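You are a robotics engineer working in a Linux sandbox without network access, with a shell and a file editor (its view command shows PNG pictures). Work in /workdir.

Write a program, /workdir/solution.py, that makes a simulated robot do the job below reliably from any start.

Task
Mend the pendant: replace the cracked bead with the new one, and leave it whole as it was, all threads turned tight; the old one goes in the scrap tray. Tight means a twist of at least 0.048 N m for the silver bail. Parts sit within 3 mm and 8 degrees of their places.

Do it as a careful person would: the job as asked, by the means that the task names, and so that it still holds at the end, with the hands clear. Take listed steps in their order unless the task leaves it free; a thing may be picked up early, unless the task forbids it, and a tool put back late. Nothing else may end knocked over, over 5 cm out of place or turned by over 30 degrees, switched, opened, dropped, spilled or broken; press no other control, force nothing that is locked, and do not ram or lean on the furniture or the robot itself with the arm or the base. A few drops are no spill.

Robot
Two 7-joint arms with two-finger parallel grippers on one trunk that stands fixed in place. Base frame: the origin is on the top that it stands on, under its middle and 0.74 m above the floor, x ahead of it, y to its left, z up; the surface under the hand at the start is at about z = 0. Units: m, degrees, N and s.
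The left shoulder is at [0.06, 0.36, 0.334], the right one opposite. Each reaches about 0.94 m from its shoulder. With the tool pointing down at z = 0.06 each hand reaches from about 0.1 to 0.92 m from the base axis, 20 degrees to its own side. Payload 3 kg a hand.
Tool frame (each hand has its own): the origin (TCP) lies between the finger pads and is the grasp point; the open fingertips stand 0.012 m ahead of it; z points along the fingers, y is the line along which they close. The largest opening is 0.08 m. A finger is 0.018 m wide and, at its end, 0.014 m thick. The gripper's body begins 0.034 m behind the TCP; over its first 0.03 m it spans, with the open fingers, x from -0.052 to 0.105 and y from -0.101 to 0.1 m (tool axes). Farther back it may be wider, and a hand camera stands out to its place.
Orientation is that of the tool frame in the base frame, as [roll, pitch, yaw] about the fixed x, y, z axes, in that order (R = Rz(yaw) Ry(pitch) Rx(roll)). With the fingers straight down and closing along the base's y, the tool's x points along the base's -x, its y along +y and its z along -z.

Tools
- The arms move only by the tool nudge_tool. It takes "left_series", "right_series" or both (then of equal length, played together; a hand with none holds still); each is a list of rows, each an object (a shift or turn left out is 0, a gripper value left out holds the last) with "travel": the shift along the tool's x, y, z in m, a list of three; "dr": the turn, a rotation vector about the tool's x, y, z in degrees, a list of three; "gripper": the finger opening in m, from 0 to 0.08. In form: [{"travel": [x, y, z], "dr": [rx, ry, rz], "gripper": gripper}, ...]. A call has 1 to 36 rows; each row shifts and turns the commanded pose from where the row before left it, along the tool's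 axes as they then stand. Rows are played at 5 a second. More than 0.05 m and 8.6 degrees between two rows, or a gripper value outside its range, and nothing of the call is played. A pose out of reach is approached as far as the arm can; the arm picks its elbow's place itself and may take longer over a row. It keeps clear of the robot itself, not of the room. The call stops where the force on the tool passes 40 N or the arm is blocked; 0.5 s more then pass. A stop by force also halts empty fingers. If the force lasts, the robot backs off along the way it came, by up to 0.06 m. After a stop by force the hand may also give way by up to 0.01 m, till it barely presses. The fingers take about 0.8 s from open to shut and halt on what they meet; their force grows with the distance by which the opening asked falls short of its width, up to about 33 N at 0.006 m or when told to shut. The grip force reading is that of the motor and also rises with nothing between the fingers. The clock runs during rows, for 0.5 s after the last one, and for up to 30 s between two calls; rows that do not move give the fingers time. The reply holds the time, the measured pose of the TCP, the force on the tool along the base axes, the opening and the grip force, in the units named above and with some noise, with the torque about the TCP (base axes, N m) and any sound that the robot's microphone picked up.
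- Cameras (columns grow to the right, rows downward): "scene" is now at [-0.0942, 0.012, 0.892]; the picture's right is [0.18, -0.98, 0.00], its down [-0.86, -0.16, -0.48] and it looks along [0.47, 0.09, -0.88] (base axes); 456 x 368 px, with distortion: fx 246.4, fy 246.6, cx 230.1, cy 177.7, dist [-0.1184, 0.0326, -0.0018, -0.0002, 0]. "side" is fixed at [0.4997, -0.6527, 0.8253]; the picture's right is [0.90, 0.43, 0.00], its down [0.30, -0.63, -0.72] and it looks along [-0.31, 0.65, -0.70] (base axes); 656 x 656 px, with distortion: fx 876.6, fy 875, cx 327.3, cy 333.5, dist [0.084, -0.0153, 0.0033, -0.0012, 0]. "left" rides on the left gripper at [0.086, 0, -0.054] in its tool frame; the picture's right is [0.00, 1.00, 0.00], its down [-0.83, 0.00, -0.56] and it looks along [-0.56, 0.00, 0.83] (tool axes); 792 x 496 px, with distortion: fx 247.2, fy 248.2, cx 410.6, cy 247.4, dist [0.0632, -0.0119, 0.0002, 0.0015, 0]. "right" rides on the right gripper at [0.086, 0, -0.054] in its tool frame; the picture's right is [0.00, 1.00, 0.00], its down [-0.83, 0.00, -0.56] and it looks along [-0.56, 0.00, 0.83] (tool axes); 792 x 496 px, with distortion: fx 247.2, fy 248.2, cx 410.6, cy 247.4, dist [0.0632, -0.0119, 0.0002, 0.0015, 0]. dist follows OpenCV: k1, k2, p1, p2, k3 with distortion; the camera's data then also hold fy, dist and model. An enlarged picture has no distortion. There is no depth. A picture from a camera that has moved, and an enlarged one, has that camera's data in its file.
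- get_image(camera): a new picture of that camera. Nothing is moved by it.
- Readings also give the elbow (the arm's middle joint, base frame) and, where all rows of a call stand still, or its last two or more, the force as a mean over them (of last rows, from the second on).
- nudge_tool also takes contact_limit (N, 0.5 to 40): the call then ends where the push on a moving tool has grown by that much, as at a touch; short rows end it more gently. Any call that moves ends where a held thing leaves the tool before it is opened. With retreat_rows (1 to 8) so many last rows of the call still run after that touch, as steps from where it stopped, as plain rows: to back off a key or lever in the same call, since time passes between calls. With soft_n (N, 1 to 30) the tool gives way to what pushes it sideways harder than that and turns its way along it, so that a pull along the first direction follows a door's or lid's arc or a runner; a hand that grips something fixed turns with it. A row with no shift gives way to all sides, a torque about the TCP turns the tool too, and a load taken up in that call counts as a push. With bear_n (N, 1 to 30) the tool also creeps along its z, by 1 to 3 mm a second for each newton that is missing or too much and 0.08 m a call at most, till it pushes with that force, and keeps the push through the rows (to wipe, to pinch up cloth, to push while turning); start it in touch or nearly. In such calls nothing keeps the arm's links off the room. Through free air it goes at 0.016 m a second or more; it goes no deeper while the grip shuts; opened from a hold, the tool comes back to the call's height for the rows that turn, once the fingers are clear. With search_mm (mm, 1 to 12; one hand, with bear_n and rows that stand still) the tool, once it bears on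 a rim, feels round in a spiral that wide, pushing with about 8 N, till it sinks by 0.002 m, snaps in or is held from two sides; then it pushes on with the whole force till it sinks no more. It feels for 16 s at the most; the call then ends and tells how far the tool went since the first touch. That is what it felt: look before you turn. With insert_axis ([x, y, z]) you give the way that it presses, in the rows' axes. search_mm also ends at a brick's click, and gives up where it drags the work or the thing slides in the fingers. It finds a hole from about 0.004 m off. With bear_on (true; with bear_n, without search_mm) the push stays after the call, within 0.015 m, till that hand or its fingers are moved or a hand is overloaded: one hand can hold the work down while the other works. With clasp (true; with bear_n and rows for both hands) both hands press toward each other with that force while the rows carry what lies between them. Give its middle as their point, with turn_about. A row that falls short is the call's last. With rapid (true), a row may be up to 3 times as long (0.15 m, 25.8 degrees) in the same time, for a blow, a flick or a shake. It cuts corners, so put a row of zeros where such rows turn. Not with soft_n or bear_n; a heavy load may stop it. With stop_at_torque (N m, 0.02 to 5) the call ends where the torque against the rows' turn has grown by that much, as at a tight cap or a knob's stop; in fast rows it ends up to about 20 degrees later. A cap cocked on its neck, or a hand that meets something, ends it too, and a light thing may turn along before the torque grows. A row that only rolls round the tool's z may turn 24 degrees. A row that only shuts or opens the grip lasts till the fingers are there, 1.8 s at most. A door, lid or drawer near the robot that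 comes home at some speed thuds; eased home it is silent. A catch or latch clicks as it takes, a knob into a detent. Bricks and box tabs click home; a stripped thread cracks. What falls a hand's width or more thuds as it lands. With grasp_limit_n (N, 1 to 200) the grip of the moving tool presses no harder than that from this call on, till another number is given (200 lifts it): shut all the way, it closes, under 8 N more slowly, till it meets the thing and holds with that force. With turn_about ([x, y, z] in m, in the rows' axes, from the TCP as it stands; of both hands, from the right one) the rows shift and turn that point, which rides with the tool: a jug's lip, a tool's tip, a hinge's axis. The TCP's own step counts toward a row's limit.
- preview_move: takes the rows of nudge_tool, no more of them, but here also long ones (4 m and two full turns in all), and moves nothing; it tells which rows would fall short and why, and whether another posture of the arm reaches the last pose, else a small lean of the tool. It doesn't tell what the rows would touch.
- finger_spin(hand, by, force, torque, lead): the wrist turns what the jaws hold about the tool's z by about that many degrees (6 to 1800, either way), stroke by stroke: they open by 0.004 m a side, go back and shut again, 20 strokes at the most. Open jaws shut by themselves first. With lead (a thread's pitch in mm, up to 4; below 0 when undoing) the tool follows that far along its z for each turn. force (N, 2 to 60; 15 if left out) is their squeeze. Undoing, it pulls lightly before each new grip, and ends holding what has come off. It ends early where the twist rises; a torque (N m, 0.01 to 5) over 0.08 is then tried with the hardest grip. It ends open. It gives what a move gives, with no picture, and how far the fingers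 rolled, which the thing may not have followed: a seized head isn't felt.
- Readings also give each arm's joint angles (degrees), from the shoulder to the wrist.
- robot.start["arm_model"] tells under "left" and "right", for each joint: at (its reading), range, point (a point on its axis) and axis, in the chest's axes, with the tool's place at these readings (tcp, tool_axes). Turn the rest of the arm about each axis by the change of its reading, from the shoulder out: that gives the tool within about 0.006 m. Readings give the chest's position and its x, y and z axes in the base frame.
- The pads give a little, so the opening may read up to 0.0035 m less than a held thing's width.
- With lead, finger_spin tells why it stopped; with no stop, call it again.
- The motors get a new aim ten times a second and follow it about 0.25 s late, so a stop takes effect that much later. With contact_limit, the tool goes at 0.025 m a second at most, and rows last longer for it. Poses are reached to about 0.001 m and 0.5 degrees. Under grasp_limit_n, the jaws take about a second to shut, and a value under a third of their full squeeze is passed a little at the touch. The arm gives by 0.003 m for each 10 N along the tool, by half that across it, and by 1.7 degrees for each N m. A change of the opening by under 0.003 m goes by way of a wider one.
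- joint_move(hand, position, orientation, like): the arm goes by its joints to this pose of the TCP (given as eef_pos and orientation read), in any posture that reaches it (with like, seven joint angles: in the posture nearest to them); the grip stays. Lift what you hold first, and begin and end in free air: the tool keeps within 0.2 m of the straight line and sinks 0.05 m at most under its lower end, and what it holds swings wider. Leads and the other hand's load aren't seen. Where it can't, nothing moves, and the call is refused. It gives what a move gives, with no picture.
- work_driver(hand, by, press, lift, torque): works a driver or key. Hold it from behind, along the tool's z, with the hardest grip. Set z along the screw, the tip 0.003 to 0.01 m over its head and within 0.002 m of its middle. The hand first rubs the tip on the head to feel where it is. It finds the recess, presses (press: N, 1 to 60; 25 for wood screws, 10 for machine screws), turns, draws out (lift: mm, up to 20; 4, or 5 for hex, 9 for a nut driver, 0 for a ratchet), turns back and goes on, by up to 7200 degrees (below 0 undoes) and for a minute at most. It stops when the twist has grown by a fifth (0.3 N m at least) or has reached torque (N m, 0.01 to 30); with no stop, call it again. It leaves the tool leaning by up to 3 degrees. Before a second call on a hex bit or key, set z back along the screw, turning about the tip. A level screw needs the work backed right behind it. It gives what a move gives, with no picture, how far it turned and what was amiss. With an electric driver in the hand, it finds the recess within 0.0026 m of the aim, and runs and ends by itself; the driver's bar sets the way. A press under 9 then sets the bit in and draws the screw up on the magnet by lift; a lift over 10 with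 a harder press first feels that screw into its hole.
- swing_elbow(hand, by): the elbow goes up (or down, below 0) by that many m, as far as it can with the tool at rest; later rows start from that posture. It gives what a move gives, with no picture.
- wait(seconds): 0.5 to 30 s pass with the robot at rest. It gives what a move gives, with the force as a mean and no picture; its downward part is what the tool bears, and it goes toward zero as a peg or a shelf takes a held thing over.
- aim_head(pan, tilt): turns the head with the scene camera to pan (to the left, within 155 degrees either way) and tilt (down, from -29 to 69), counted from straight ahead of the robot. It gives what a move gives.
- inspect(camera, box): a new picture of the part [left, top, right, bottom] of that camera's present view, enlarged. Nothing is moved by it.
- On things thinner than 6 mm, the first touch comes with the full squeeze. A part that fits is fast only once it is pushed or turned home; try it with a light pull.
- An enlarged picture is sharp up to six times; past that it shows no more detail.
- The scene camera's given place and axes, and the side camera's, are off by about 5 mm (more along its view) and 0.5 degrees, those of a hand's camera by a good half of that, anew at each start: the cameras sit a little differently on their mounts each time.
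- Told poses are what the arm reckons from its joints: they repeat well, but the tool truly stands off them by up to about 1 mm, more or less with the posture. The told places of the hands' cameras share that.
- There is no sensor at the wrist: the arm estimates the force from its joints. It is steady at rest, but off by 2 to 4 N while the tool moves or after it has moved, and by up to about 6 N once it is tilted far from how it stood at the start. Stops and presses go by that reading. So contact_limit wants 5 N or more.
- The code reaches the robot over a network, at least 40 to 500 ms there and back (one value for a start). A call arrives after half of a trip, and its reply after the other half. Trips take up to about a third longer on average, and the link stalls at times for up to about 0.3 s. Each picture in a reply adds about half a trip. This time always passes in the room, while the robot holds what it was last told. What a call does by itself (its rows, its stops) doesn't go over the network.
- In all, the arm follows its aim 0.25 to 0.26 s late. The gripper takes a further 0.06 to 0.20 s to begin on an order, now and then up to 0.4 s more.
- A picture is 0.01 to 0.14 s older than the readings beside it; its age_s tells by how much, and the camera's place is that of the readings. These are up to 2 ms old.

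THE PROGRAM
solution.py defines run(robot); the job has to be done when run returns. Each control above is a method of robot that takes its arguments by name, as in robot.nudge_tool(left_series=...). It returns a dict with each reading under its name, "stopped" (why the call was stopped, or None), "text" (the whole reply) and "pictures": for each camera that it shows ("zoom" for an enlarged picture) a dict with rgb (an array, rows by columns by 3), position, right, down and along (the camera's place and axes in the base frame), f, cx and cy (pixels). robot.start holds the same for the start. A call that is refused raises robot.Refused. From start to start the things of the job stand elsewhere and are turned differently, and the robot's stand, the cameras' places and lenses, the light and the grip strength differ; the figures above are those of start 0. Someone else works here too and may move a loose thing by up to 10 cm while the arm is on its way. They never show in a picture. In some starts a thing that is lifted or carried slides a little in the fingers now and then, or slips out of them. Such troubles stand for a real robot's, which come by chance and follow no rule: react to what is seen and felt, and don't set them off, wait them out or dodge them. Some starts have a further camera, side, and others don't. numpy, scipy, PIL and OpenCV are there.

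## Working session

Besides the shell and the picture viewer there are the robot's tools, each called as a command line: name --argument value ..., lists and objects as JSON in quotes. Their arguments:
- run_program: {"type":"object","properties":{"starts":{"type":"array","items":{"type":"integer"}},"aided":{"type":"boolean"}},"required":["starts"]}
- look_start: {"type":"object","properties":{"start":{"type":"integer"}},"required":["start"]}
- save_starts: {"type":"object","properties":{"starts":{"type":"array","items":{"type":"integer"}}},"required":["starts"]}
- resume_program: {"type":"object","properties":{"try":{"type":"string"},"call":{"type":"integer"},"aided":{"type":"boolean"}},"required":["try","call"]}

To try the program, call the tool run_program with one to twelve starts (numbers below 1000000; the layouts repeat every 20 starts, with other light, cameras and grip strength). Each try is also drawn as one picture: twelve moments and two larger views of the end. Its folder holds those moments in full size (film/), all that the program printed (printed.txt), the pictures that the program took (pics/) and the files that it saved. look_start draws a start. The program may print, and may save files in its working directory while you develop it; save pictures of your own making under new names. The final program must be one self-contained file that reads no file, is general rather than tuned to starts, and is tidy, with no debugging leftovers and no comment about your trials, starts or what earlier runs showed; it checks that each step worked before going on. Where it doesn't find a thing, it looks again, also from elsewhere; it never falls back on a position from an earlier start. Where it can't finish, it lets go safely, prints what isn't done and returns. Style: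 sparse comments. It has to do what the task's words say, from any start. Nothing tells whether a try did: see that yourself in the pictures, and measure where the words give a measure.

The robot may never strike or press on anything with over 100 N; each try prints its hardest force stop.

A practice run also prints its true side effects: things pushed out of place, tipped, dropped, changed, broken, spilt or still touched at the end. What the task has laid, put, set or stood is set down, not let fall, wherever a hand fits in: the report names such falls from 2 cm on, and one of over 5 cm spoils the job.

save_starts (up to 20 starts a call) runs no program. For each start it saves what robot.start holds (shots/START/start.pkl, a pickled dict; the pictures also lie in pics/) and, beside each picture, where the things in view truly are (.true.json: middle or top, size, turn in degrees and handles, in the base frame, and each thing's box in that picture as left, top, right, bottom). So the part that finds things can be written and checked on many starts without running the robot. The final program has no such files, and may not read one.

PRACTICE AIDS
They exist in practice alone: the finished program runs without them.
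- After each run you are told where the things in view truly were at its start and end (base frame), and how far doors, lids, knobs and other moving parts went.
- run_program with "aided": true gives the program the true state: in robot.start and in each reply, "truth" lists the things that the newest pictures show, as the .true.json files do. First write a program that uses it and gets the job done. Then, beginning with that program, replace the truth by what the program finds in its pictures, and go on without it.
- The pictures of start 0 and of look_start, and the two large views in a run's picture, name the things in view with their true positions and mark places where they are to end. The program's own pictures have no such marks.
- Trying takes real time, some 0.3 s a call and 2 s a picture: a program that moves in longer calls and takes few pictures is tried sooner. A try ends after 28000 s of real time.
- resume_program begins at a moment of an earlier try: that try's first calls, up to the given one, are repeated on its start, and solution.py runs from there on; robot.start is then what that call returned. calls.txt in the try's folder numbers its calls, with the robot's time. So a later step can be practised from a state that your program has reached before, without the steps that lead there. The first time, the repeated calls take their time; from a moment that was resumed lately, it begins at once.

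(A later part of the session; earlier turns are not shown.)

```bash
cd /workdir; ls; ls dev runs; cat dev/m_motion.py
```

```text
dev
pics
runs
shots
solution.py
start0
dev:
a.png
b.png
dm.py
e1.py
e2.py
lib.py
load.py
m_fit.py
m_motion.py
m_shapes.py
mont.py
ov.py
quick.py
scenes.png
sides.png
t1.py
t2.py
t3.py
t4.py
t5.py
t6.py
t7.py
t8.py
t9.py
vt.py

runs:
002_start0
003_start0
004_start0
005_start0
006_start0
007_start0
008_start0
009_start0
010_start0
011_start0
012_start0
013_start0
014_start1
014_start2
014_start3
014_start4
014_start5
014_start6
014_start7
014_start8
015_start2
016_start2
017_start0
import cv2
import numpy as np
from scipy import ndimage
from scipy.spatial.transform import Rotation

UP = np.array([0.0, 0.0, 1.0])
TIP = 0.012            # fingertips ahead of the TCP
SAFE_Z = 0.19
BOARD_Z = 0.008
SHOULDERS = {"left": np.array([0.06, 0.36]), "right": np.array([0.06, -0.36])}


class Trouble(Exception):
    """A step did not work; it may be tried again."""


def unit(v):
    return v / np.linalg.norm(v, axis=-1, keepdims=True)


def heading(degrees):
    return np.array([np.cos(np.radians(degrees)), np.sin(np.radians(degrees)), 0.0])


def azimuth(v):
    return np.degrees(np.arctan2(v[1], v[0]))


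def attitude(yaw, tilt=0.0):
    """Tool axes with the fingers down; the camera looks toward yaw, and tilt raises it."""
    return Rotation.from_euler("ZY", [yaw, tilt], degrees=True).as_matrix() @ np.diag([-1.0, 1.0, -1.0])


# ---------------------------------------------------------------- clearance

def box_points(low, high, step=0.012):
    axes = [np.linspace(a, b, int(np.ceil((b - a) / step)) + 1) for a, b in zip(low, high)]
    points = np.stack(np.meshgrid(*axes), -1).reshape(-1, 3)
    return points[((points == low) | (points == high)).any(1)]


BODY = np.vstack([box_points((-0.024, -0.101, -0.046), (0.024, 0.101, -0.034)),
                  box_points((-0.032, -0.101, -0.16), (0.032, 0.101, -0.046)),
                  box_points((-0.047, -0.047, -0.26), (0.047, 0.047, -0.095)),
                  box_points((-0.052, -0.024, -0.085), (-0.028, 0.024, -0.034)),
                  box_points((0.03, -0.008, -0.1), (0.075, 0.008, -0.05)),
                  box_points((0.07, -0.016, -0.085), (0.108, 0.016, -0.04))])
FINGER = np.vstack([box_points((-0.009, 0.0, -0.006), (0.009, 0.0145, 0.009), 0.005),
                    box_points((-0.006, 0.0, 0.009), (0.006, 0.0145, TIP), 0.005),
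                    box_points((-0.0105, 0.011, -0.034), (0.0105, 0.027, -0.014), 0.008)])


def column(flat, height):
    """Distance to a thing that stands on the table, from the distances to its outline and its top."""
    return np.hypot(np.maximum(flat, 0), np.maximum(height, 0)) + np.minimum(np.maximum(flat, height), 0)


def round_thing(centre, radius, top):
    return lambda p: column(np.hypot(p[:, 0] - centre[0], p[:, 1] - centre[1]) - radius, p[:, 2] - top)


def square_thing(centre, turn, half, top):
    axes = np.c_[heading(turn), heading(turn + 90)][:2]

    def distance(p):
        d = np.abs((p[:, :2] - centre[:2]) @ axes) - half
        return column(column(d[:, 0], d[:, 1]), p[:, 2] - top)
    return distance


def leaflet_thing(foot, turn):
    def distance(p):
        d = p - np.r_[foot[:2], 0.0]
        back, side = d @ heading(turn), np.abs(d @ heading(turn + 90)) - 0.21
        return column(side, np.maximum(0.504 * p[:, 2] - 0.864 * back, p[:, 2] - 0.265))
    return distance


ROBOT_THINGS = [square_thing(np.zeros(2), 0, (0.068, 0.026), 0.112), round_thing((0, 0), 0.05, 0.08),
                round_thing((-0.02, 0), 0.02, 0.3),
                *[round_thing(s, 0.085, 0.3) for s in SHOULDERS.values()]]


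def room_for(side, pos, yaw, tilt, opening, things):
    """1 where the hand has room to spare at this pose, 0 or less where it touches or cannot reach."""
    axes = attitude(yaw, tilt)
    flange = pos - 0.207 * axes[:, 2]
    to_shoulder = SHOULDERS[side] - flange[:2]
    reach = np.linalg.norm(to_shoulder)
    if not 0.265 < reach < 0.78:
        return -1.0
    body = BODY @ axes.T + pos
    finger = FINGER + [0, opening / 2, 0]
    fingers = np.vstack([finger, finger * [1, -1, 1]]) @ axes.T + pos
    wrist = (flange + 0.088 * np.r_[to_shoulder / reach, 0.0])[None]
    body_gap = min([body[:, 2].min() - BOARD_Z] + [min(t(body).min(), t(wrist)[0] - 0.06) for t in things])
    finger_gap = min(t(fingers).min() for t in things)
    return min((body_gap - 0.003) / 0.017, (finger_gap - 0.0005) / 0.006, 1.0)


def easy_yaw(side, pos):
    """The yaw at which the last joint is in the middle of its range."""
    return azimuth(pos[:2] - SHOULDERS[side]) + (-45 if side == "left" else 45)


# ---------------------------------------------------------------- hands

class Hand:
    def __init__(self, robot, side):
        self.robot, self.side, self.reply = robot, side, robot.start
        self.sign = 1 if side == "left" else -1
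        self.lens_shift, self.lens_turn = np.zeros(3), np.eye(3)

    def read(self, name):
        return np.array(self.reply[f"{self.side}_{name}"], float)

    @property
    def pos(self):
        return self.read("eef_pos")

    @property
    def axes(self):
        return Rotation.from_euler("xyz", self.read("orientation"), degrees=True).as_matrix()

    @property
    def width(self):
        return float(self.read("width"))

    @property
    def angles(self):
        """Yaw, unwrapped by the last joint, and tilt."""
        axes = self.axes
        yaw = azimuth(axes[:, 1]) - 90
        rough = azimuth(self.pos[:2] - SHOULDERS[self.side]) + self.sign * self.read("joint angles")[6]
        return yaw + 360 * round((rough - yaw) / 360), np.degrees(np.arctan2(axes[2, 0], -axes[2, 2]))

    def play(self, rows, **options):
        for i in range(0, len(rows), 36):
            self.reply = self.robot.nudge_tool(**{f"{self.side}_series": rows[i:i + 36]}, **options)
            if self.reply["stopped"]:
                return False
        return True

    def move(self, pos, yaw=None, tilt=None, opening=None, speed=0.15, **options):
        """A straight move, eased at both ends; False if it was stopped."""
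        start, axes = self.pos, self.axes
        yaw0, tilt0 = self.angles
        turn = np.array([0.0 if yaw is None else yaw - yaw0, 0.0 if tilt is None else tilt - tilt0])
        way = np.asarray(pos, float) - start
        count = int(np.ceil(max(np.linalg.norm(way) / (0.2 * speed), np.linalg.norm(turn) / 7.5, 1)))
        steps = np.ones(count) if count < 3 else np.r_[0.5, np.ones(count - 1), 0.5]
        steps /= steps.sum()
        rows = []
        for step, done in zip(steps, np.cumsum(steps)):
            after = attitude(yaw0 + turn[0] * done, tilt0 + turn[1] * done)
            rows.append({"travel": (axes.T @ way * step).tolist(),
                         "dr": Rotation.from_matrix(axes.T @ after).as_rotvec(degrees=True).tolist()})
            axes = after
        if opening is not None:
            rows[0]["gripper"] = opening
        return self.play(rows + [{}], **options)

    def go(self, pos, yaw=None, tilt=None, **options):
        """A move that has to arrive."""
        for _ in range(2):
            if not self.move(pos, yaw, tilt, **options):
                raise Trouble(f"the {self.side} hand was stopped: {self.reply['stopped']}")
            turned = yaw is None or abs(self.angles[0] - yaw) < 2
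            if turned and np.linalg.norm(self.pos - pos) < 0.002:
                return
        raise Trouble(f"the {self.side} hand fell short")

    def rise(self, height=SAFE_Z):
        if self.pos[2] < height - 0.003:
            self.go(np.r_[self.pos[:2], height])

    def travel(self, pos, yaw, tilt=0.0, **options):
        """Up, across above everything on the board, and down."""
        self.rise()
        self.go(np.r_[pos[:2], max(pos[2], SAFE_Z)], yaw, tilt, **options)
        if pos[2] < SAFE_Z:
            self.go(pos, yaw, tilt)

    def grip(self, opening, force=200):
        self.play([{"gripper": opening}, {}, {}], grasp_limit_n=force)
```

```bash
cd /workdir; cat dev/m_fit.py; cat dev/m_shapes.py; cat dev/vt.py; cat dev/load.py
```

```text
# ---------------------------------------------------------------- pictures

class View:
    """A picture taken from origin; the rows of axes are its right, down and along."""

    def __init__(self, picture, origin, axes, blinds=()):
        self.rgb, self.origin, self.axes = picture["rgb"], origin, axes
        self.focal = np.array([picture["f"], picture.get("fy", picture["f"])])
        self.centre = np.array([picture["cx"], picture["cy"]])
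        self.dist = picture.get("dist")
        self.slopes = {}
        self.covers = [polygon(self.project(cloud))[1:] for cloud in blinds]

    def project(self, points):
        d = (points - self.origin) @ self.axes.T
        flat = d[..., :2] / np.maximum(d[..., 2:], 1e-3)
        if self.dist is not None:
            r2 = np.minimum((flat ** 2).sum(-1, keepdims=True), 4.0)
            bend = np.array([self.dist[3], self.dist[2]])
            flat = flat * (1 + self.dist[0] * r2 + self.dist[1] * r2 ** 2 + 2 * flat @ bend[:, None]) + r2 * bend
        return flat * self.focal + self.centre

    def inside(self, pixels, margin=3):
        return ((pixels > margin) & (pixels < np.array(self.rgb.shape[1::-1]) - margin)).all(-1)

    def scale(self, point):
        """Pixels per metre there."""
        return self.focal[0] / max((point - self.origin) @ self.axes[2], 0.02)

    def edges(self, pixels, normals, blur):
        """The step in colour across the normals, less that along them."""
        if blur not in self.slopes:
            smooth = cv2.GaussianBlur(np.sqrt(self.rgb.astype(np.float32) + 4), (0, 0), blur)
            self.slopes[blur] = [cv2.Sobel(smooth, -1, dx, 1 - dx, scale=blur * 2.5 / 8) for dx in (1, 0)]
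        gx, gy = (sample(g, pixels) for g in self.slopes[blur])
        nx, ny = normals.T.astype(np.float32)[:, :, None]
        return np.linalg.norm(gx * nx + gy * ny, axis=-1) - np.linalg.norm(gx * ny - gy * nx, axis=-1)


def polygon(pixels):
    """The convex hull: which points, where they are, and each side's outward normal."""
    order = cv2.convexHull(pixels.astype(np.float32), returnPoints=False)[:, 0]
    corners = pixels[order]
    return order, corners, unit((np.roll(corners, -1, 0) - corners)[:, ::-1] * [1, -1] + 1e-9)


def sample(image, pixels):
    return cv2.remap(image, pixels.astype(np.float32), None, cv2.INTER_LINEAR)


def saturate(step):
    step = np.maximum(step, 0)
    return step / (step + 0.8)


# ---------------------------------------------------------------- fitting shapes to pictures

def turned(profile, sides=40):
    """Points on a body of revolution about z; the profile is (radius, z) in mm."""
    angles = np.linspace(0, 2 * np.pi, sides, endpoint=False)
    return np.vstack([np.c_[r * np.cos(angles), r * np.sin(angles), np.full(sides, z)] for r, z in profile]) / 1000


def outline(view, shapes, pos, axes, spacing=0.0006):
    """Points on the outlines of convex shapes, each of which hides the later ones, and their normals."""
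    points, normals, covers = [], [], list(view.covers)
    for cloud in shapes:
        order, corners, outward = polygon(view.project(cloud @ axes.T + pos))
        length = np.linalg.norm(np.roll(corners, -1, 0) - corners, axis=1) + 1e-9
        ends = np.cumsum(length)
        total = ends[-1] if len(order) > 2 else ends[0]
        count = int(np.clip(total / (spacing * view.scale(pos)), 6, 120))
        at = (np.arange(count) + 0.5) * total / count
        i = np.searchsorted(ends, at)
        rest = ((ends[i] - at) / length[i])[:, None]
        spots = cloud[order[i]] * rest + cloud[np.roll(order, -1)[i]] * (1 - rest)
        pixels = view.project(spots @ axes.T + pos)
        shown = np.ones(count, bool)
        for cover, facing in covers:
            shown &= ((pixels[:, None] - cover) * facing).sum(-1).max(1) > 1.5
        points.append(spots[shown])
        normals.append(outward[i][shown])
        if len(order) > 2:
            covers.append((corners, outward))
    return np.vstack(points), np.vstack(normals)


def search(views, shapes, pos, axes, offsets, step):
    """The best of the offsets from pos, and its score."""
    total = np.zeros(len(offsets))
    for view in views:
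        points, normals = outline(view, shapes, pos, axes, 2 * step)
        pixels = view.project(points @ axes.T + pos + offsets[:, None])
        blur = max(round(0.5 * step * view.scale(pos)), 1)
        total += saturate(view.edges(pixels, normals, blur)).mean(1)
    return pos + offsets[total.argmax()], total.max() / len(views)


def grid(spread, step, frame=np.eye(3)):
    ticks = [np.arange(-round(s / step), round(s / step) + 1) * step for s in spread]
    return np.stack(np.meshgrid(*ticks), -1).reshape(-1, 3) @ frame.T


def refine(views, shapes, pos, axes, freedom, frame=np.eye(3), prior=None):
    """Pulls the outlines onto the edges. freedom: how far pos (m) and axes (rad) may go along frame."""
    freedom = np.asarray(freedom, float)
    state = np.r_[frame.T @ (pos - (pos if prior is None else prior)), 0, 0, 0]
    base, upright = pos - frame @ state[:3], axes

    def pose(s):
        return base + frame @ s[:3], Rotation.from_rotvec(frame @ s[3:]).as_matrix() @ upright

    for reach in (0.0008, 0.0005, 0.0003, 0.0003, 0.0003):
        pos, axes = pose(state)
        rows, gaps, weights, scores = [], [], [], []
        for view in views:
            points, normals = outline(view, shapes, pos, axes)
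            pixels, scale = view.project(points @ axes.T + pos), view.scale(pos)
            ticks = np.linspace(-1, 1, 25)
            span = max(reach * scale, 2.0)
            steps = view.edges(pixels + span * ticks[:, None, None] * normals, normals, 1.5)
            best = (steps * np.exp(-ticks[:, None] ** 2)).argmax(0)
            weight = saturate(steps[best, np.arange(len(best))]) * view.inside(pixels) / (1 + (3 * ticks[best]) ** 2)
            moved = [pose(state + 1e-4 * e) for e in np.eye(6)]
            rows.append(np.array([((view.project(points @ r.T + p) - pixels) * normals).sum(1) for p, r in moved]).T
                        / (1e-4 * scale))
            gaps.append(span * ticks[best] / scale)
            weights.append(weight)
            scores.append(saturate(steps[10:15].max(0))[view.inside(pixels)].sum() / len(best))
        rows, gaps, weights = np.vstack(rows), np.concatenate(gaps), np.concatenate(weights) / 0.0002 ** 2
        stiffness = 1 / np.maximum(freedom, 1e-7) ** 2
        state = state + np.linalg.solve(rows.T * weights @ rows + np.diag(stiffness),
                                        rows.T * weights @ gaps - stiffness * state)
    return (*pose(state), np.mean(scores))


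def pad_edges(opening):
    lines = np.array([[(-8.5, 1, -5.55), (-8.5, 7.5, -5.55)], [(8, 2, 10.25), (8, 8.5, 10.25)],
                      [(8.5, 9.45, -4.5), (8.5, 9.45, 9)], [(-7.5, 8.15, -5.55), (7.5, 8.15, -5.55)],
                      [(-8.5, 0, -5), (-8.5, 0, 0)]]) / 1000 + [0, opening / 2, 0]
    return [*lines, *(lines * [1, -1, 1])]


def pad_blocks(opening):
    block = box_points((-0.009, opening / 2 - 0.0008, -0.006), (0.009, opening / 2 + 0.015, 0.0115), 1.0)
    return [block, block * [1, -1, 1]]


def bead_shapes(radius, height):
    """The mouth of the bore, the liner's rim and the rounded body, about the bead's middle."""
    half = height / 2
    corner = 0.5 * half
    arc = np.radians([0, 20, 40, 60])
    profile = [(radius - corner * (1 - np.cos(a)), s * (half - corner * (1 - np.sin(a)))) for a in arc for s in (1, -1)]
    return [turned([(3.4, half)]), turned([(3.95, half)]), turned(profile)]


BAIL_SHAPES = [turned([(5.95, 5.3)]), turned([(5.95, 5.3), (7.0, 4.3)]), turned([(7.5, 1.8)]),
               turned([(7.5, 1.8), (7.5, -5.2)])]
PIN_SHAPES = [turned([(0.9, 0), (1.6, -0.4), (1.95, -1.1)], 20), turned([(2.0, -1.1), (2.0, -6.2)], 20)]
import sys,time; sys.path.insert(0,'/workdir/dev')
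from load import *
for m in ('m_motion','m_fit'): exec(open(f'/workdir/dev/{m}.py').read())
def overlay(view,shapes,pos,axes=np.eye(3),crop=None,k=1.0,text='',gamma=.7):
    im=(255*(view.rgb[:,:,::-1]/255.)**gamma).astype('uint8'); im=cv2.resize(im,None,fx=k,fy=k,interpolation=cv2.INTER_CUBIC if k>1 else cv2.INTER_AREA)
    P,N=outline(view,shapes,pos,axes); px=(view.project(P@axes.T+pos)+.5)*k-.5
    for p in px: cv2.circle(im,(int(round(p[0]*8)),int(round(p[1]*8))),8,(0,255,0),-1,cv2.LINE_AA,3)
    if crop:
        c=(px.max(0)+px.min(0))/2; im=cv2.getRectSubPix(im,crop,(float(round(c[0])),float(round(c[1]))))
    im=im[::-1,::-1].copy(); cv2.putText(im,text,(3,14),0,.45,(0,255,255),1); return im
def sheet(ims,cols,name='a'):
    ims=list(ims)
    while len(ims)%cols: ims.append(np.zeros_like(ims[0]))
    cv2.imwrite(f'/workdir/dev/{name}.png',np.vstack([np.hstack(ims[i:i+cols]) for i in range(0,len(ims),cols)]))
exec(open('/workdir/dev/m_shapes.py').read())
LENS=np.array([.086,0,-.054])
def calib(D):
    out={}
    for d in D[:2]:
        A=np.array([d['pic'][k] for k in('right','down','along')])
        v=View(d['pic'],d['pos']+d['rot']@LENS,A); S=pad_edges(d['width'])
        p,s=search([v],S,d['pos'],d['rot'],grid((.007,.007,.012),.0008,v.axes.T),.0008)
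        p,R,s=refine([v],S,p,d['rot'],[.01]*3+[0]*3); out[d['side']]=LENS+d['rot'].T@(d['pos']-p),A@d['rot']
    return out
def views(i):
    D=data(i); c=calib(D)
    for d in D:
        l,A=c[d['side']]
        d['view']=View(d['pic'],d['pos']+d['rot']@l,A@d['rot'].T,[b@d['rot'].T+d['pos'] for b in pad_blocks(d['width'])]); d['start']=i
    return D
import pickle, glob, numpy as np
np.set_printoptions(precision=2, suppress=True, linewidth=220)
RUNS={0:'runs/009_start0'}; RUNS.update({i:f'runs/014_start{i}' for i in range(1,9)})
def data(i): return pickle.load(open('/workdir/'+RUNS[i]+'/data.pkl','rb'))
```

```bash
cd /workdir; cat dev/quick.py; cat dev/t7.py; cat dev/t8.py
```

```text
import pickle
np.set_printoptions(precision=4, suppress=True, linewidth=200)
DATA=[]
def brief(r, side):
    return '; '.join(l.replace(side+'_','') for l in r['text'].split('\n') if not l.startswith(('left' if side=='right' else 'right', 'chest', 'head', side+'_elbow', side+'_joint', side+'_ori', side+' joints')))
def project(pic, P):
    d = np.atleast_2d(P) - pic['position']
    z = d @ pic['along']; x = d @ pic['right']/z; y = d @ pic['down']/z
    k1,k2,p1,p2,k3 = pic['dist']; r2 = x*x+y*y
    g = 1+k1*r2+k2*r2**2+k3*r2**3
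    return np.c_[pic['f']*x*g+pic['cx'], pic['fy']*y*g+pic['cy']]
TR={}
def rec(h, tag, kind, pic, r):
    for t in r.get('truth', []):
        if 'centre' in t: TR[t['name']]=t
    DATA.append(dict(tag=tag, kind=kind, side=h.side, pic=pic, pos=h.pos, rot=h.axes, width=h.width, truth=dict(TR)))
def wide(h, tag):
    r=h.robot.get_image(camera=h.side); rec(h, tag, 'wide', r['pictures'][h.side], r); return r['pictures'][h.side]
def zoom(h, tag, P, half=41):
    p=dict(h.robot.start['pictures'][h.side]); 
    R0=Rotation.from_euler('xyz',h.robot.start[h.side+'_orientation'],degrees=True).as_matrix()
    Q=R0@(h.axes.T@(np.array(P)-h.pos))+h.robot.start[h.side+'_eef_pos']
    u,v=project(p,Q)[0]; w=half*1.59
    u,v=np.clip(u,w,792-w),np.clip(v,half,496-half)
    r=h.robot.inspect(camera=h.side, box=[int(u-w),int(v-half),int(u+w),int(v+half)])
    rec(h, tag, 'zoom', r['pictures']['zoom'], r)
def tru(n): t=TR[n]; return f"{n} {t['centre']} yaw {t['yaw']} tilt {t['tilt']}"
H={'silver bail':.023,'pink bead':.010,'black bead':.011,'amber bead':.013,'new bead':.016,'cracked bead':.016}
FOOT={'silver bail':.134,'pink bead':.123,'black bead':.112,'amber bead':.099,'new bead':.083}
def run(robot):
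    try: job(robot)
    except Trouble as e:
        print('TROUBLE', e)
        for h in HANDS.values():
            h.reply=robot.wait(seconds=2); wide(h,'trouble')
        for n in H: print('  ',tru(n))
    finally: pickle.dump(DATA,open('data.pkl','wb'))
HANDS={}
def job(robot):
    for s in SHOULDERS:
        h=HANDS[s]=Hand(robot,s); zoom(h,'fingers',h.pos+[0,0,-0.003],105)
    for h in HANDS.values(): h.go([0.42,0.33*h.sign,0.38],0,0)
    h=HANDS['left']; h.go([0.25,0.0,0.32],0,0); wide(h,'survey'); zoom(h,'survey',[0.24,0.0,0],125)
    pin=lambda z: np.r_[TR['pendant vice']['centre'][:2],z]
    if pin(0)[1]>0.03:
        h.go([0.42,0.33,0.38],0,0); h=HANDS['right']; h.go([0.25,0.05,0.32],0,0)
    Y0=-15*h.sign
    def things(skip, on_table=False):
        L=TR['pendant leaflet']; tr=TR['scrap tray']
        t=ROBOT_THINGS+[round_thing(pin(0),.012,.141),round_thing(pin(0),.046,.023),leaflet_thing(np.array(L['centre'])-.0965*heading(L['yaw']+90),L['yaw']+90),square_thing(np.array(tr['centre']),tr['yaw'],(.038,.038),.034)]
        t+=[round_thing(TR[n]['centre'],.011,TR[n]['foot_top_z'][1]) for n in H if n!=skip]
        if on_table: t.append(square_thing(np.array(TR['blue work board']['centre']),0,(.1,.2),.008))
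        return t
    def plan(p,n,opening,on_table=False):
        t=things(n,on_table); e=easy_yaw(h.side,p)
        return max((room_for(h.side,p,y,0,opening,t)-0.002*abs(y-Y0)-0.001*abs(y-e),y) for y in np.arange(e-125,e+126,10))
    def spot(n):
        best=[]
        for x in np.arange(.125,.27,.02):
            for y in np.arange(-.17,.171,.02)+pin(0)[1]:
                p=np.array([x,y,.022]); tt=things(n)
                gap=min(t(np.array([[x,y,.01]]))[0] for t in tt)
                if gap<.04 or np.linalg.norm(p[:2]-SHOULDERS[h.side])<.29: continue
                best.append((min(gap,.06)*10+min(np.linalg.norm(p[:2]-pin(0)[:2]),.12)*8,x,y))
        best=[(s+plan(np.array([x,y,.022]),n,.03)[0],x,y) for s,x,y in sorted(best)[-8:]]
        _,x,y=max(best); p=np.array([x,y,.022]); return p,plan(p,n,.03)[1]
    def held(n,tag):
        zoom(h,tag+' '+n,h.pos-[0,0,.010 if n!='silver bail' else .007],44)
        t=TR[n]; print(f'  {tag} {n} t={h.reply["time"]} w={h.width} inhand',np.round(h.axes.T@(np.array(t['centre'])-h.pos)*1000,1),'tilt',t['tilt'])
    def park(n):
        p,yaw=spot(n); h.travel(p+[0,0,.012],yaw); held(n,'low')
        ok=h.move(p,speed=.02,contact_limit=8); h.grip(.03); h.go(p+[0,0,.03]); zoom(h,'parked '+n,p-[0,0,.008]); print('parked',ok,p,yaw,tru(n))
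    h.travel(pin(.18),Y0-60*h.sign,opening=.03); zoom(h,'stack b',pin(.135),44)
    h.go(pin(.18),Y0); zoom(h,'stack a',pin(.135),44)
    h.go(pin(.148),speed=.05); zoom(h,'at bail',pin(.14),44)
    for i in range(4):
        h.reply=robot.finger_spin(hand=h.side,by=-1800,force=15,lead=-0.8); print(brief(h.reply,h.side))
        if h.width<.018: break
    h.go(np.r_[h.pos[:2],.168],speed=.05); h.go(pin(.168),Y0,0); held('silver bail','off'); zoom(h,'pin silver bail',pin(.138))
    park('silver bail')
    for n in ('pink bead','black bead','amber bead'):
        h.travel(pin(.168),Y0); zoom(h,'top '+n,pin(.132))
        h.go(pin(FOOT[n]+.014),speed=.05); h.grip(0,15); held(n,'gripped')
        h.go(pin(.168),speed=.05); held(n,'off'); park(n)
    h.travel(pin(.168),Y0-60*h.sign,opening=.036); zoom(h,'top b cracked',pin(.132))
    h.go(pin(.168),Y0); zoom(h,'top cracked',pin(.132))
    off=attitude(Y0,40)@[-.002,0,.007]
    h.go(pin(.17)-off,Y0,40); h.go(pin(.091)-off,speed=.05); h.grip(0,15); held('cracked bead','gripped')
    h.go(pin(.17)-off,speed=.05); held('cracked bead','off')
    c=np.array(TR['scrap tray']['centre']); yaw=Y0
    h.travel(np.r_[c[:2],.09],yaw,15); wide(h,'tray'); held('cracked bead','low')
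    c=np.array(TR['scrap tray']['centre']); off=attitude(yaw,15)@[-.002,0,.007]
    h.go(np.r_[c[:2],.05]-off); h.move(np.r_[c[:2],.015]-off,speed=.02,contact_limit=6); print('tray',h.pos,h.reply['stopped'])
    h.grip(.028); h.go(h.pos+[0,0,.05]); zoom(h,'scrapped',np.r_[c[:2],.02],60); print(tru('cracked bead'))
    for n in ('new bead','amber bead','black bead','pink bead','silver bail'):
        up=.005 if n=='new bead' else .002
        for k in range(3):
            t=TR[n]; p=np.r_[t['centre'][:2],t['foot_top_z'][0]+up+TIP]; w=t['size'][0]+.013
            sc,yaw=plan(p,n,w,t['foot_top_z'][0]<.004); print('pick',n,p,sc,yaw)
            h.travel(p+[0,0,.03],yaw,opening=w); zoom(h,'pick '+n,t['centre'])
            if np.linalg.norm(np.array(TR[n]['centre'])-t['centre'])<.003: break
            print('MOVED',tru(n)); wide(h,'moved')
        h.go(p,speed=.05); h.grip(0,15); held(n,'picked')
        h.travel(pin(.168),Y0); held(n,'over'); zoom(h,'pin '+n,pin(.138))
        z=max(FOOT[n]+up+TIP,.108) if n!='silver bail' else .150
        ok=h.move(pin(z),speed=.02,contact_limit=7); print('thread',n,ok,h.pos,h.read('contact_force')); held(n,'on')
        if n=='silver bail': break
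        h.grip(w); h.go(pin(.168),speed=.06); zoom(h,'done '+n,pin(FOOT[n]+.015),50); print(tru(n))
    for i in range(4):
        h.reply=robot.finger_spin(hand=h.side,by=1800,force=15,lead=0.8,torque=0.06); print(brief(h.reply,h.side))
        zoom(h,'spun',pin(.14),44); print(tru(n), TR[n]['foot_top_z'])
        if h.reply['stopped'] or 'stopped' in h.reply['text']: break
    h.rise(); h.go(pin(.18),Y0,0); zoom(h,'end',pin(.125),55)
from vt import *
ALL=[d for i in range(9) for d in views(i)]
B={'pink bead':(7,10),'black bead':(7.8,11),'amber bead':(9,13),'new bead':(11,16),'silver bail':(7.5,12)}
ims=[]
def fit(vs,S,c,sp=(.004,.004,0)):
    p,s=search(vs,S,c,np.eye(3),grid(sp,.0004),.0004); r=refine(vs,S,p,np.eye(3),[.01,.01,.01*(sp[2]>0),0,0,0]); [v.slopes.clear() for v in vs]; return r
for n,(R,h) in B.items():
    S=bead_shapes(R,h) if 'bead' in n else BAIL_SHAPES
    for kinds in (('parked','pick'),('off','over','low','picked')):
        E=[];Sc=[];I=[]
        for d in ALL:
            if d['tag'] in [k+' '+n for k in kinds]:
                c=np.array(d['truth'][n]['centre'])
                if n=='silver bail': c[2]-=.0054
                if kinds[0]=='parked': c[2]=.008+h/2000
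                if not d['view'].inside(d['view'].project(c),100): continue
                p,_,s=fit([d['view']],S,c); E.append(d['rot'].T@(p-c)*1000); Sc.append(s); I.append((d,p))
        E=np.array(E); print(n,kinds[0],len(E),'mean',E.mean(0),'sd',E.std(0),'max',np.abs(E).max(0),'score',np.percentile(Sc,[0,20,50]))
        for k in (np.abs(E).max(1).argmax(),np.argmin(Sc)): ims.append(overlay(I[k][0]['view'],S,I[k][1],crop=(260,280),k=(9 if kinds[0]=='parked' else 7)/R,text=f"{I[k][0]['start']} {I[k][0]['tag']} {Sc[k]:.2f}"))
E=[];Sc=[];I=[]
for d in ALL:
    if d['tag'].split()[0] in('top','pin') :
        c=np.r_[d['truth']['pendant vice']['centre'][:2],.140]; p,_,s=fit([d['view']],PIN_SHAPES,c); E.append(d['rot'].T@(p-c)*1000); Sc.append(s); I.append((d,p))
E=np.array(E); print('pin',len(E),'mean',E.mean(0),'sd',E.std(0),'max',np.abs(E).max(0),'score',np.percentile(Sc,[0,20,50]))
for k in (*np.argsort(-np.abs(E).max(1))[:2],*np.argsort(Sc)[:2]): ims.append(overlay(I[k][0]['view'],PIN_SHAPES,I[k][1],crop=(260,280),k=1.5,text=f"{I[k][0]['start']} {I[k][0]['tag']} {Sc[k]:.2f}"))
for i in range(9):
    vs=[d for d in ALL if d['start']==i and d['tag'] in('top b cracked','top cracked')]
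    if vs:
        c=np.r_[vs[0]['truth']['pendant vice']['centre'][:2],.140]; p,_,s=fit([d['view'] for d in vs],PIN_SHAPES,c,(.003,.003,.002)); print('pin 2 views',i,(p-c)*1000,round(s,2))
    vs=[d for d in ALL if d['start']==i and d['tag'] in('stack a','stack b')]
    c=np.r_[vs[0]['truth']['pendant vice']['centre'][:2],.140]; p,_,s=fit([d['view'] for d in vs],BAIL_SHAPES,c,(.003,.003,.002)); print('     bail 2 views',i,(p-c)*1000,round(s,2))
sheet(ims,6)
from vt import *
ims=[]
for i in range(9):
    D=views(i); v=D[2]['view']
    x,y=np.meshgrid(np.arange(.5,.06,-.0012),np.arange(.33,-.33,-.0012),indexing='ij')
    ims.append(sample(v.rgb,v.project(np.stack([x,y,x*0+.008],-1)))[:,:,::-1])
sheet(ims,3)
```

```bash
cd /workdir/dev; python t8.py; cat t9.py; ls ../shots ../shots/0 ../shots/0/pics 2>/dev/null | head -50; cat ../shots/0/pics/*side.true.json | head -150
```

```text
from vt import *
T={}
for i in range(9):
    D=views(i); v=D[2]['view']; t=D[-1]['truth']; t0=D[2]['truth']; Y=t['pendant vice']['centre'][1]
    def col(v,p,r):
        P=np.array(p)+np.random.randn(300,3)*[r,r,0]; c=np.log(sample(v.rgb,v.project(P)[None])[0]+4.); return np.median(c,0)
    L=t0['pendant leaflet']
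    S={'board':col(v,[.14,Y+.1,.008],.01),'mat':col(v,[.33,Y+.1,0],.005),'wood':col(v,[.2,Y-.24,0],.01),'wood2':col(v,[.33,Y+.23,0],.005),'tray':col(v,t0['scrap tray']['centre'],.01),'vice':col(v,[.18,Y,.023],.003),'paper':col(v,L['centre'],.03),'teal':col(v,t0['new bead']['centre'],.004)}
    for d in D:
        if d['tag'].startswith('parked'):
            n=d['tag'][7:]; S[n]=col(d['view'],d['truth'][n]['centre'],.003); S['board close']=col(d['view'],np.array(d['truth'][n]['centre'])+d['rot']@[0,.018,.005],.002)
    for k,c in S.items():
        b=S['board']; T.setdefault(k,[]).append([c[0]-c[1],c[2]-c[1],c.mean(),c[0]-c[1]-b[0]+b[1],c[2]-c[1]-b[2]+b[1],c.mean()-b.mean()])
for k,a in T.items():
    a=np.array(a); print(f'{k:12s}','abs',a.min(0)[:3],a.max(0)[:3],' rel',a.min(0)[3:],a.max(0)[3:])
../shots:
0
1
10
11
12
13
14
15
16
17
18
19
2
3
4
5
6
7
8
9

../shots/0:
pics
start.pkl

../shots/0/pics:
000_left.json
000_left.png
000_left.true.json
000_right.json
000_right.png
000_right.true.json
000_scene.json
000_scene.png
000_scene.true.json
000_side.json
000_side.png
000_side.true.json
{"time_s": 0.0, "things": [{"name": "white bead", "centre": [0.21, -0.02, 0.065], "size": [0.014, 0.013, 0.01], "yaw": -90.0, "tilt": 0, "foot_top_z": [0.06, 0.07], "box": [326, 379, 339, 386]}, {"name": "purple bead", "centre": [0.21, -0.02, 0.076], "size": [0.018, 0.017, 0.013], "yaw": -90.0, "tilt": 0, "foot_top_z": [0.07, 0.083], "box": [325, 372, 340, 381]}, {"name": "new bead", "centre": [0.169, -0.175, 0.016], "size": [0.022, 0.021, 0.016], "yaw": 171.0, "tilt": 0, "foot_top_z": [0.008, 0.024], "box": [229, 481, 250, 504]}, {"name": "amber bead", "centre": [0.21, -0.02, 0.105], "size": [0.018, 0.017, 0.013], "yaw": -90.0, "tilt": 0, "foot_top_z": [0.099, 0.112], "box": [325, 351,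 341, 364]}, {"name": "black bead", "centre": [0.21, -0.02, 0.117], "size": [0.016, 0.015, 0.011], "yaw": -90.0, "tilt": 0, "foot_top_z": [0.112, 0.123], "box": [326, 344, 340, 356]}, {"name": "pink bead", "centre": [0.21, -0.02, 0.128], "size": [0.014, 0.013, 0.01], "yaw": -90.0, "tilt": 0, "foot_top_z": [0.123, 0.133], "box": [326, 340, 339, 348]}, {"name": "silver bail", "centre": [0.21, -0.02, 0.145], "size": [0.015, 0.014, 0.023], "yaw": -90.0, "tilt": 0, "foot_top_z": [0.134, 0.157], "box": [326, 323, 340, 342]}, {"name": "cracked bead", "centre": [0.21, -0.02, 0.091], "size": [0.022, 0.021, 0.016], "yaw": -90.0, "tilt": 0, "foot_top_z": [0.083, 0.099], "box": [322, 358, 343, 376]}, {"name": "scrap tray", "top": [0.225, 0.12, 0.012], "size": [0.066, 0.066], "yaw": 90.0}, {"name": "pendant leaflet", "centre": [0.507, -0.018, 0.133], "size": [0.42, 0.193, 0.265], "yaw": -88.0, "tilt": 0, "foot_top_z": [0.0, 0.265], "box": [436, 267, 667, 674]}]}
```

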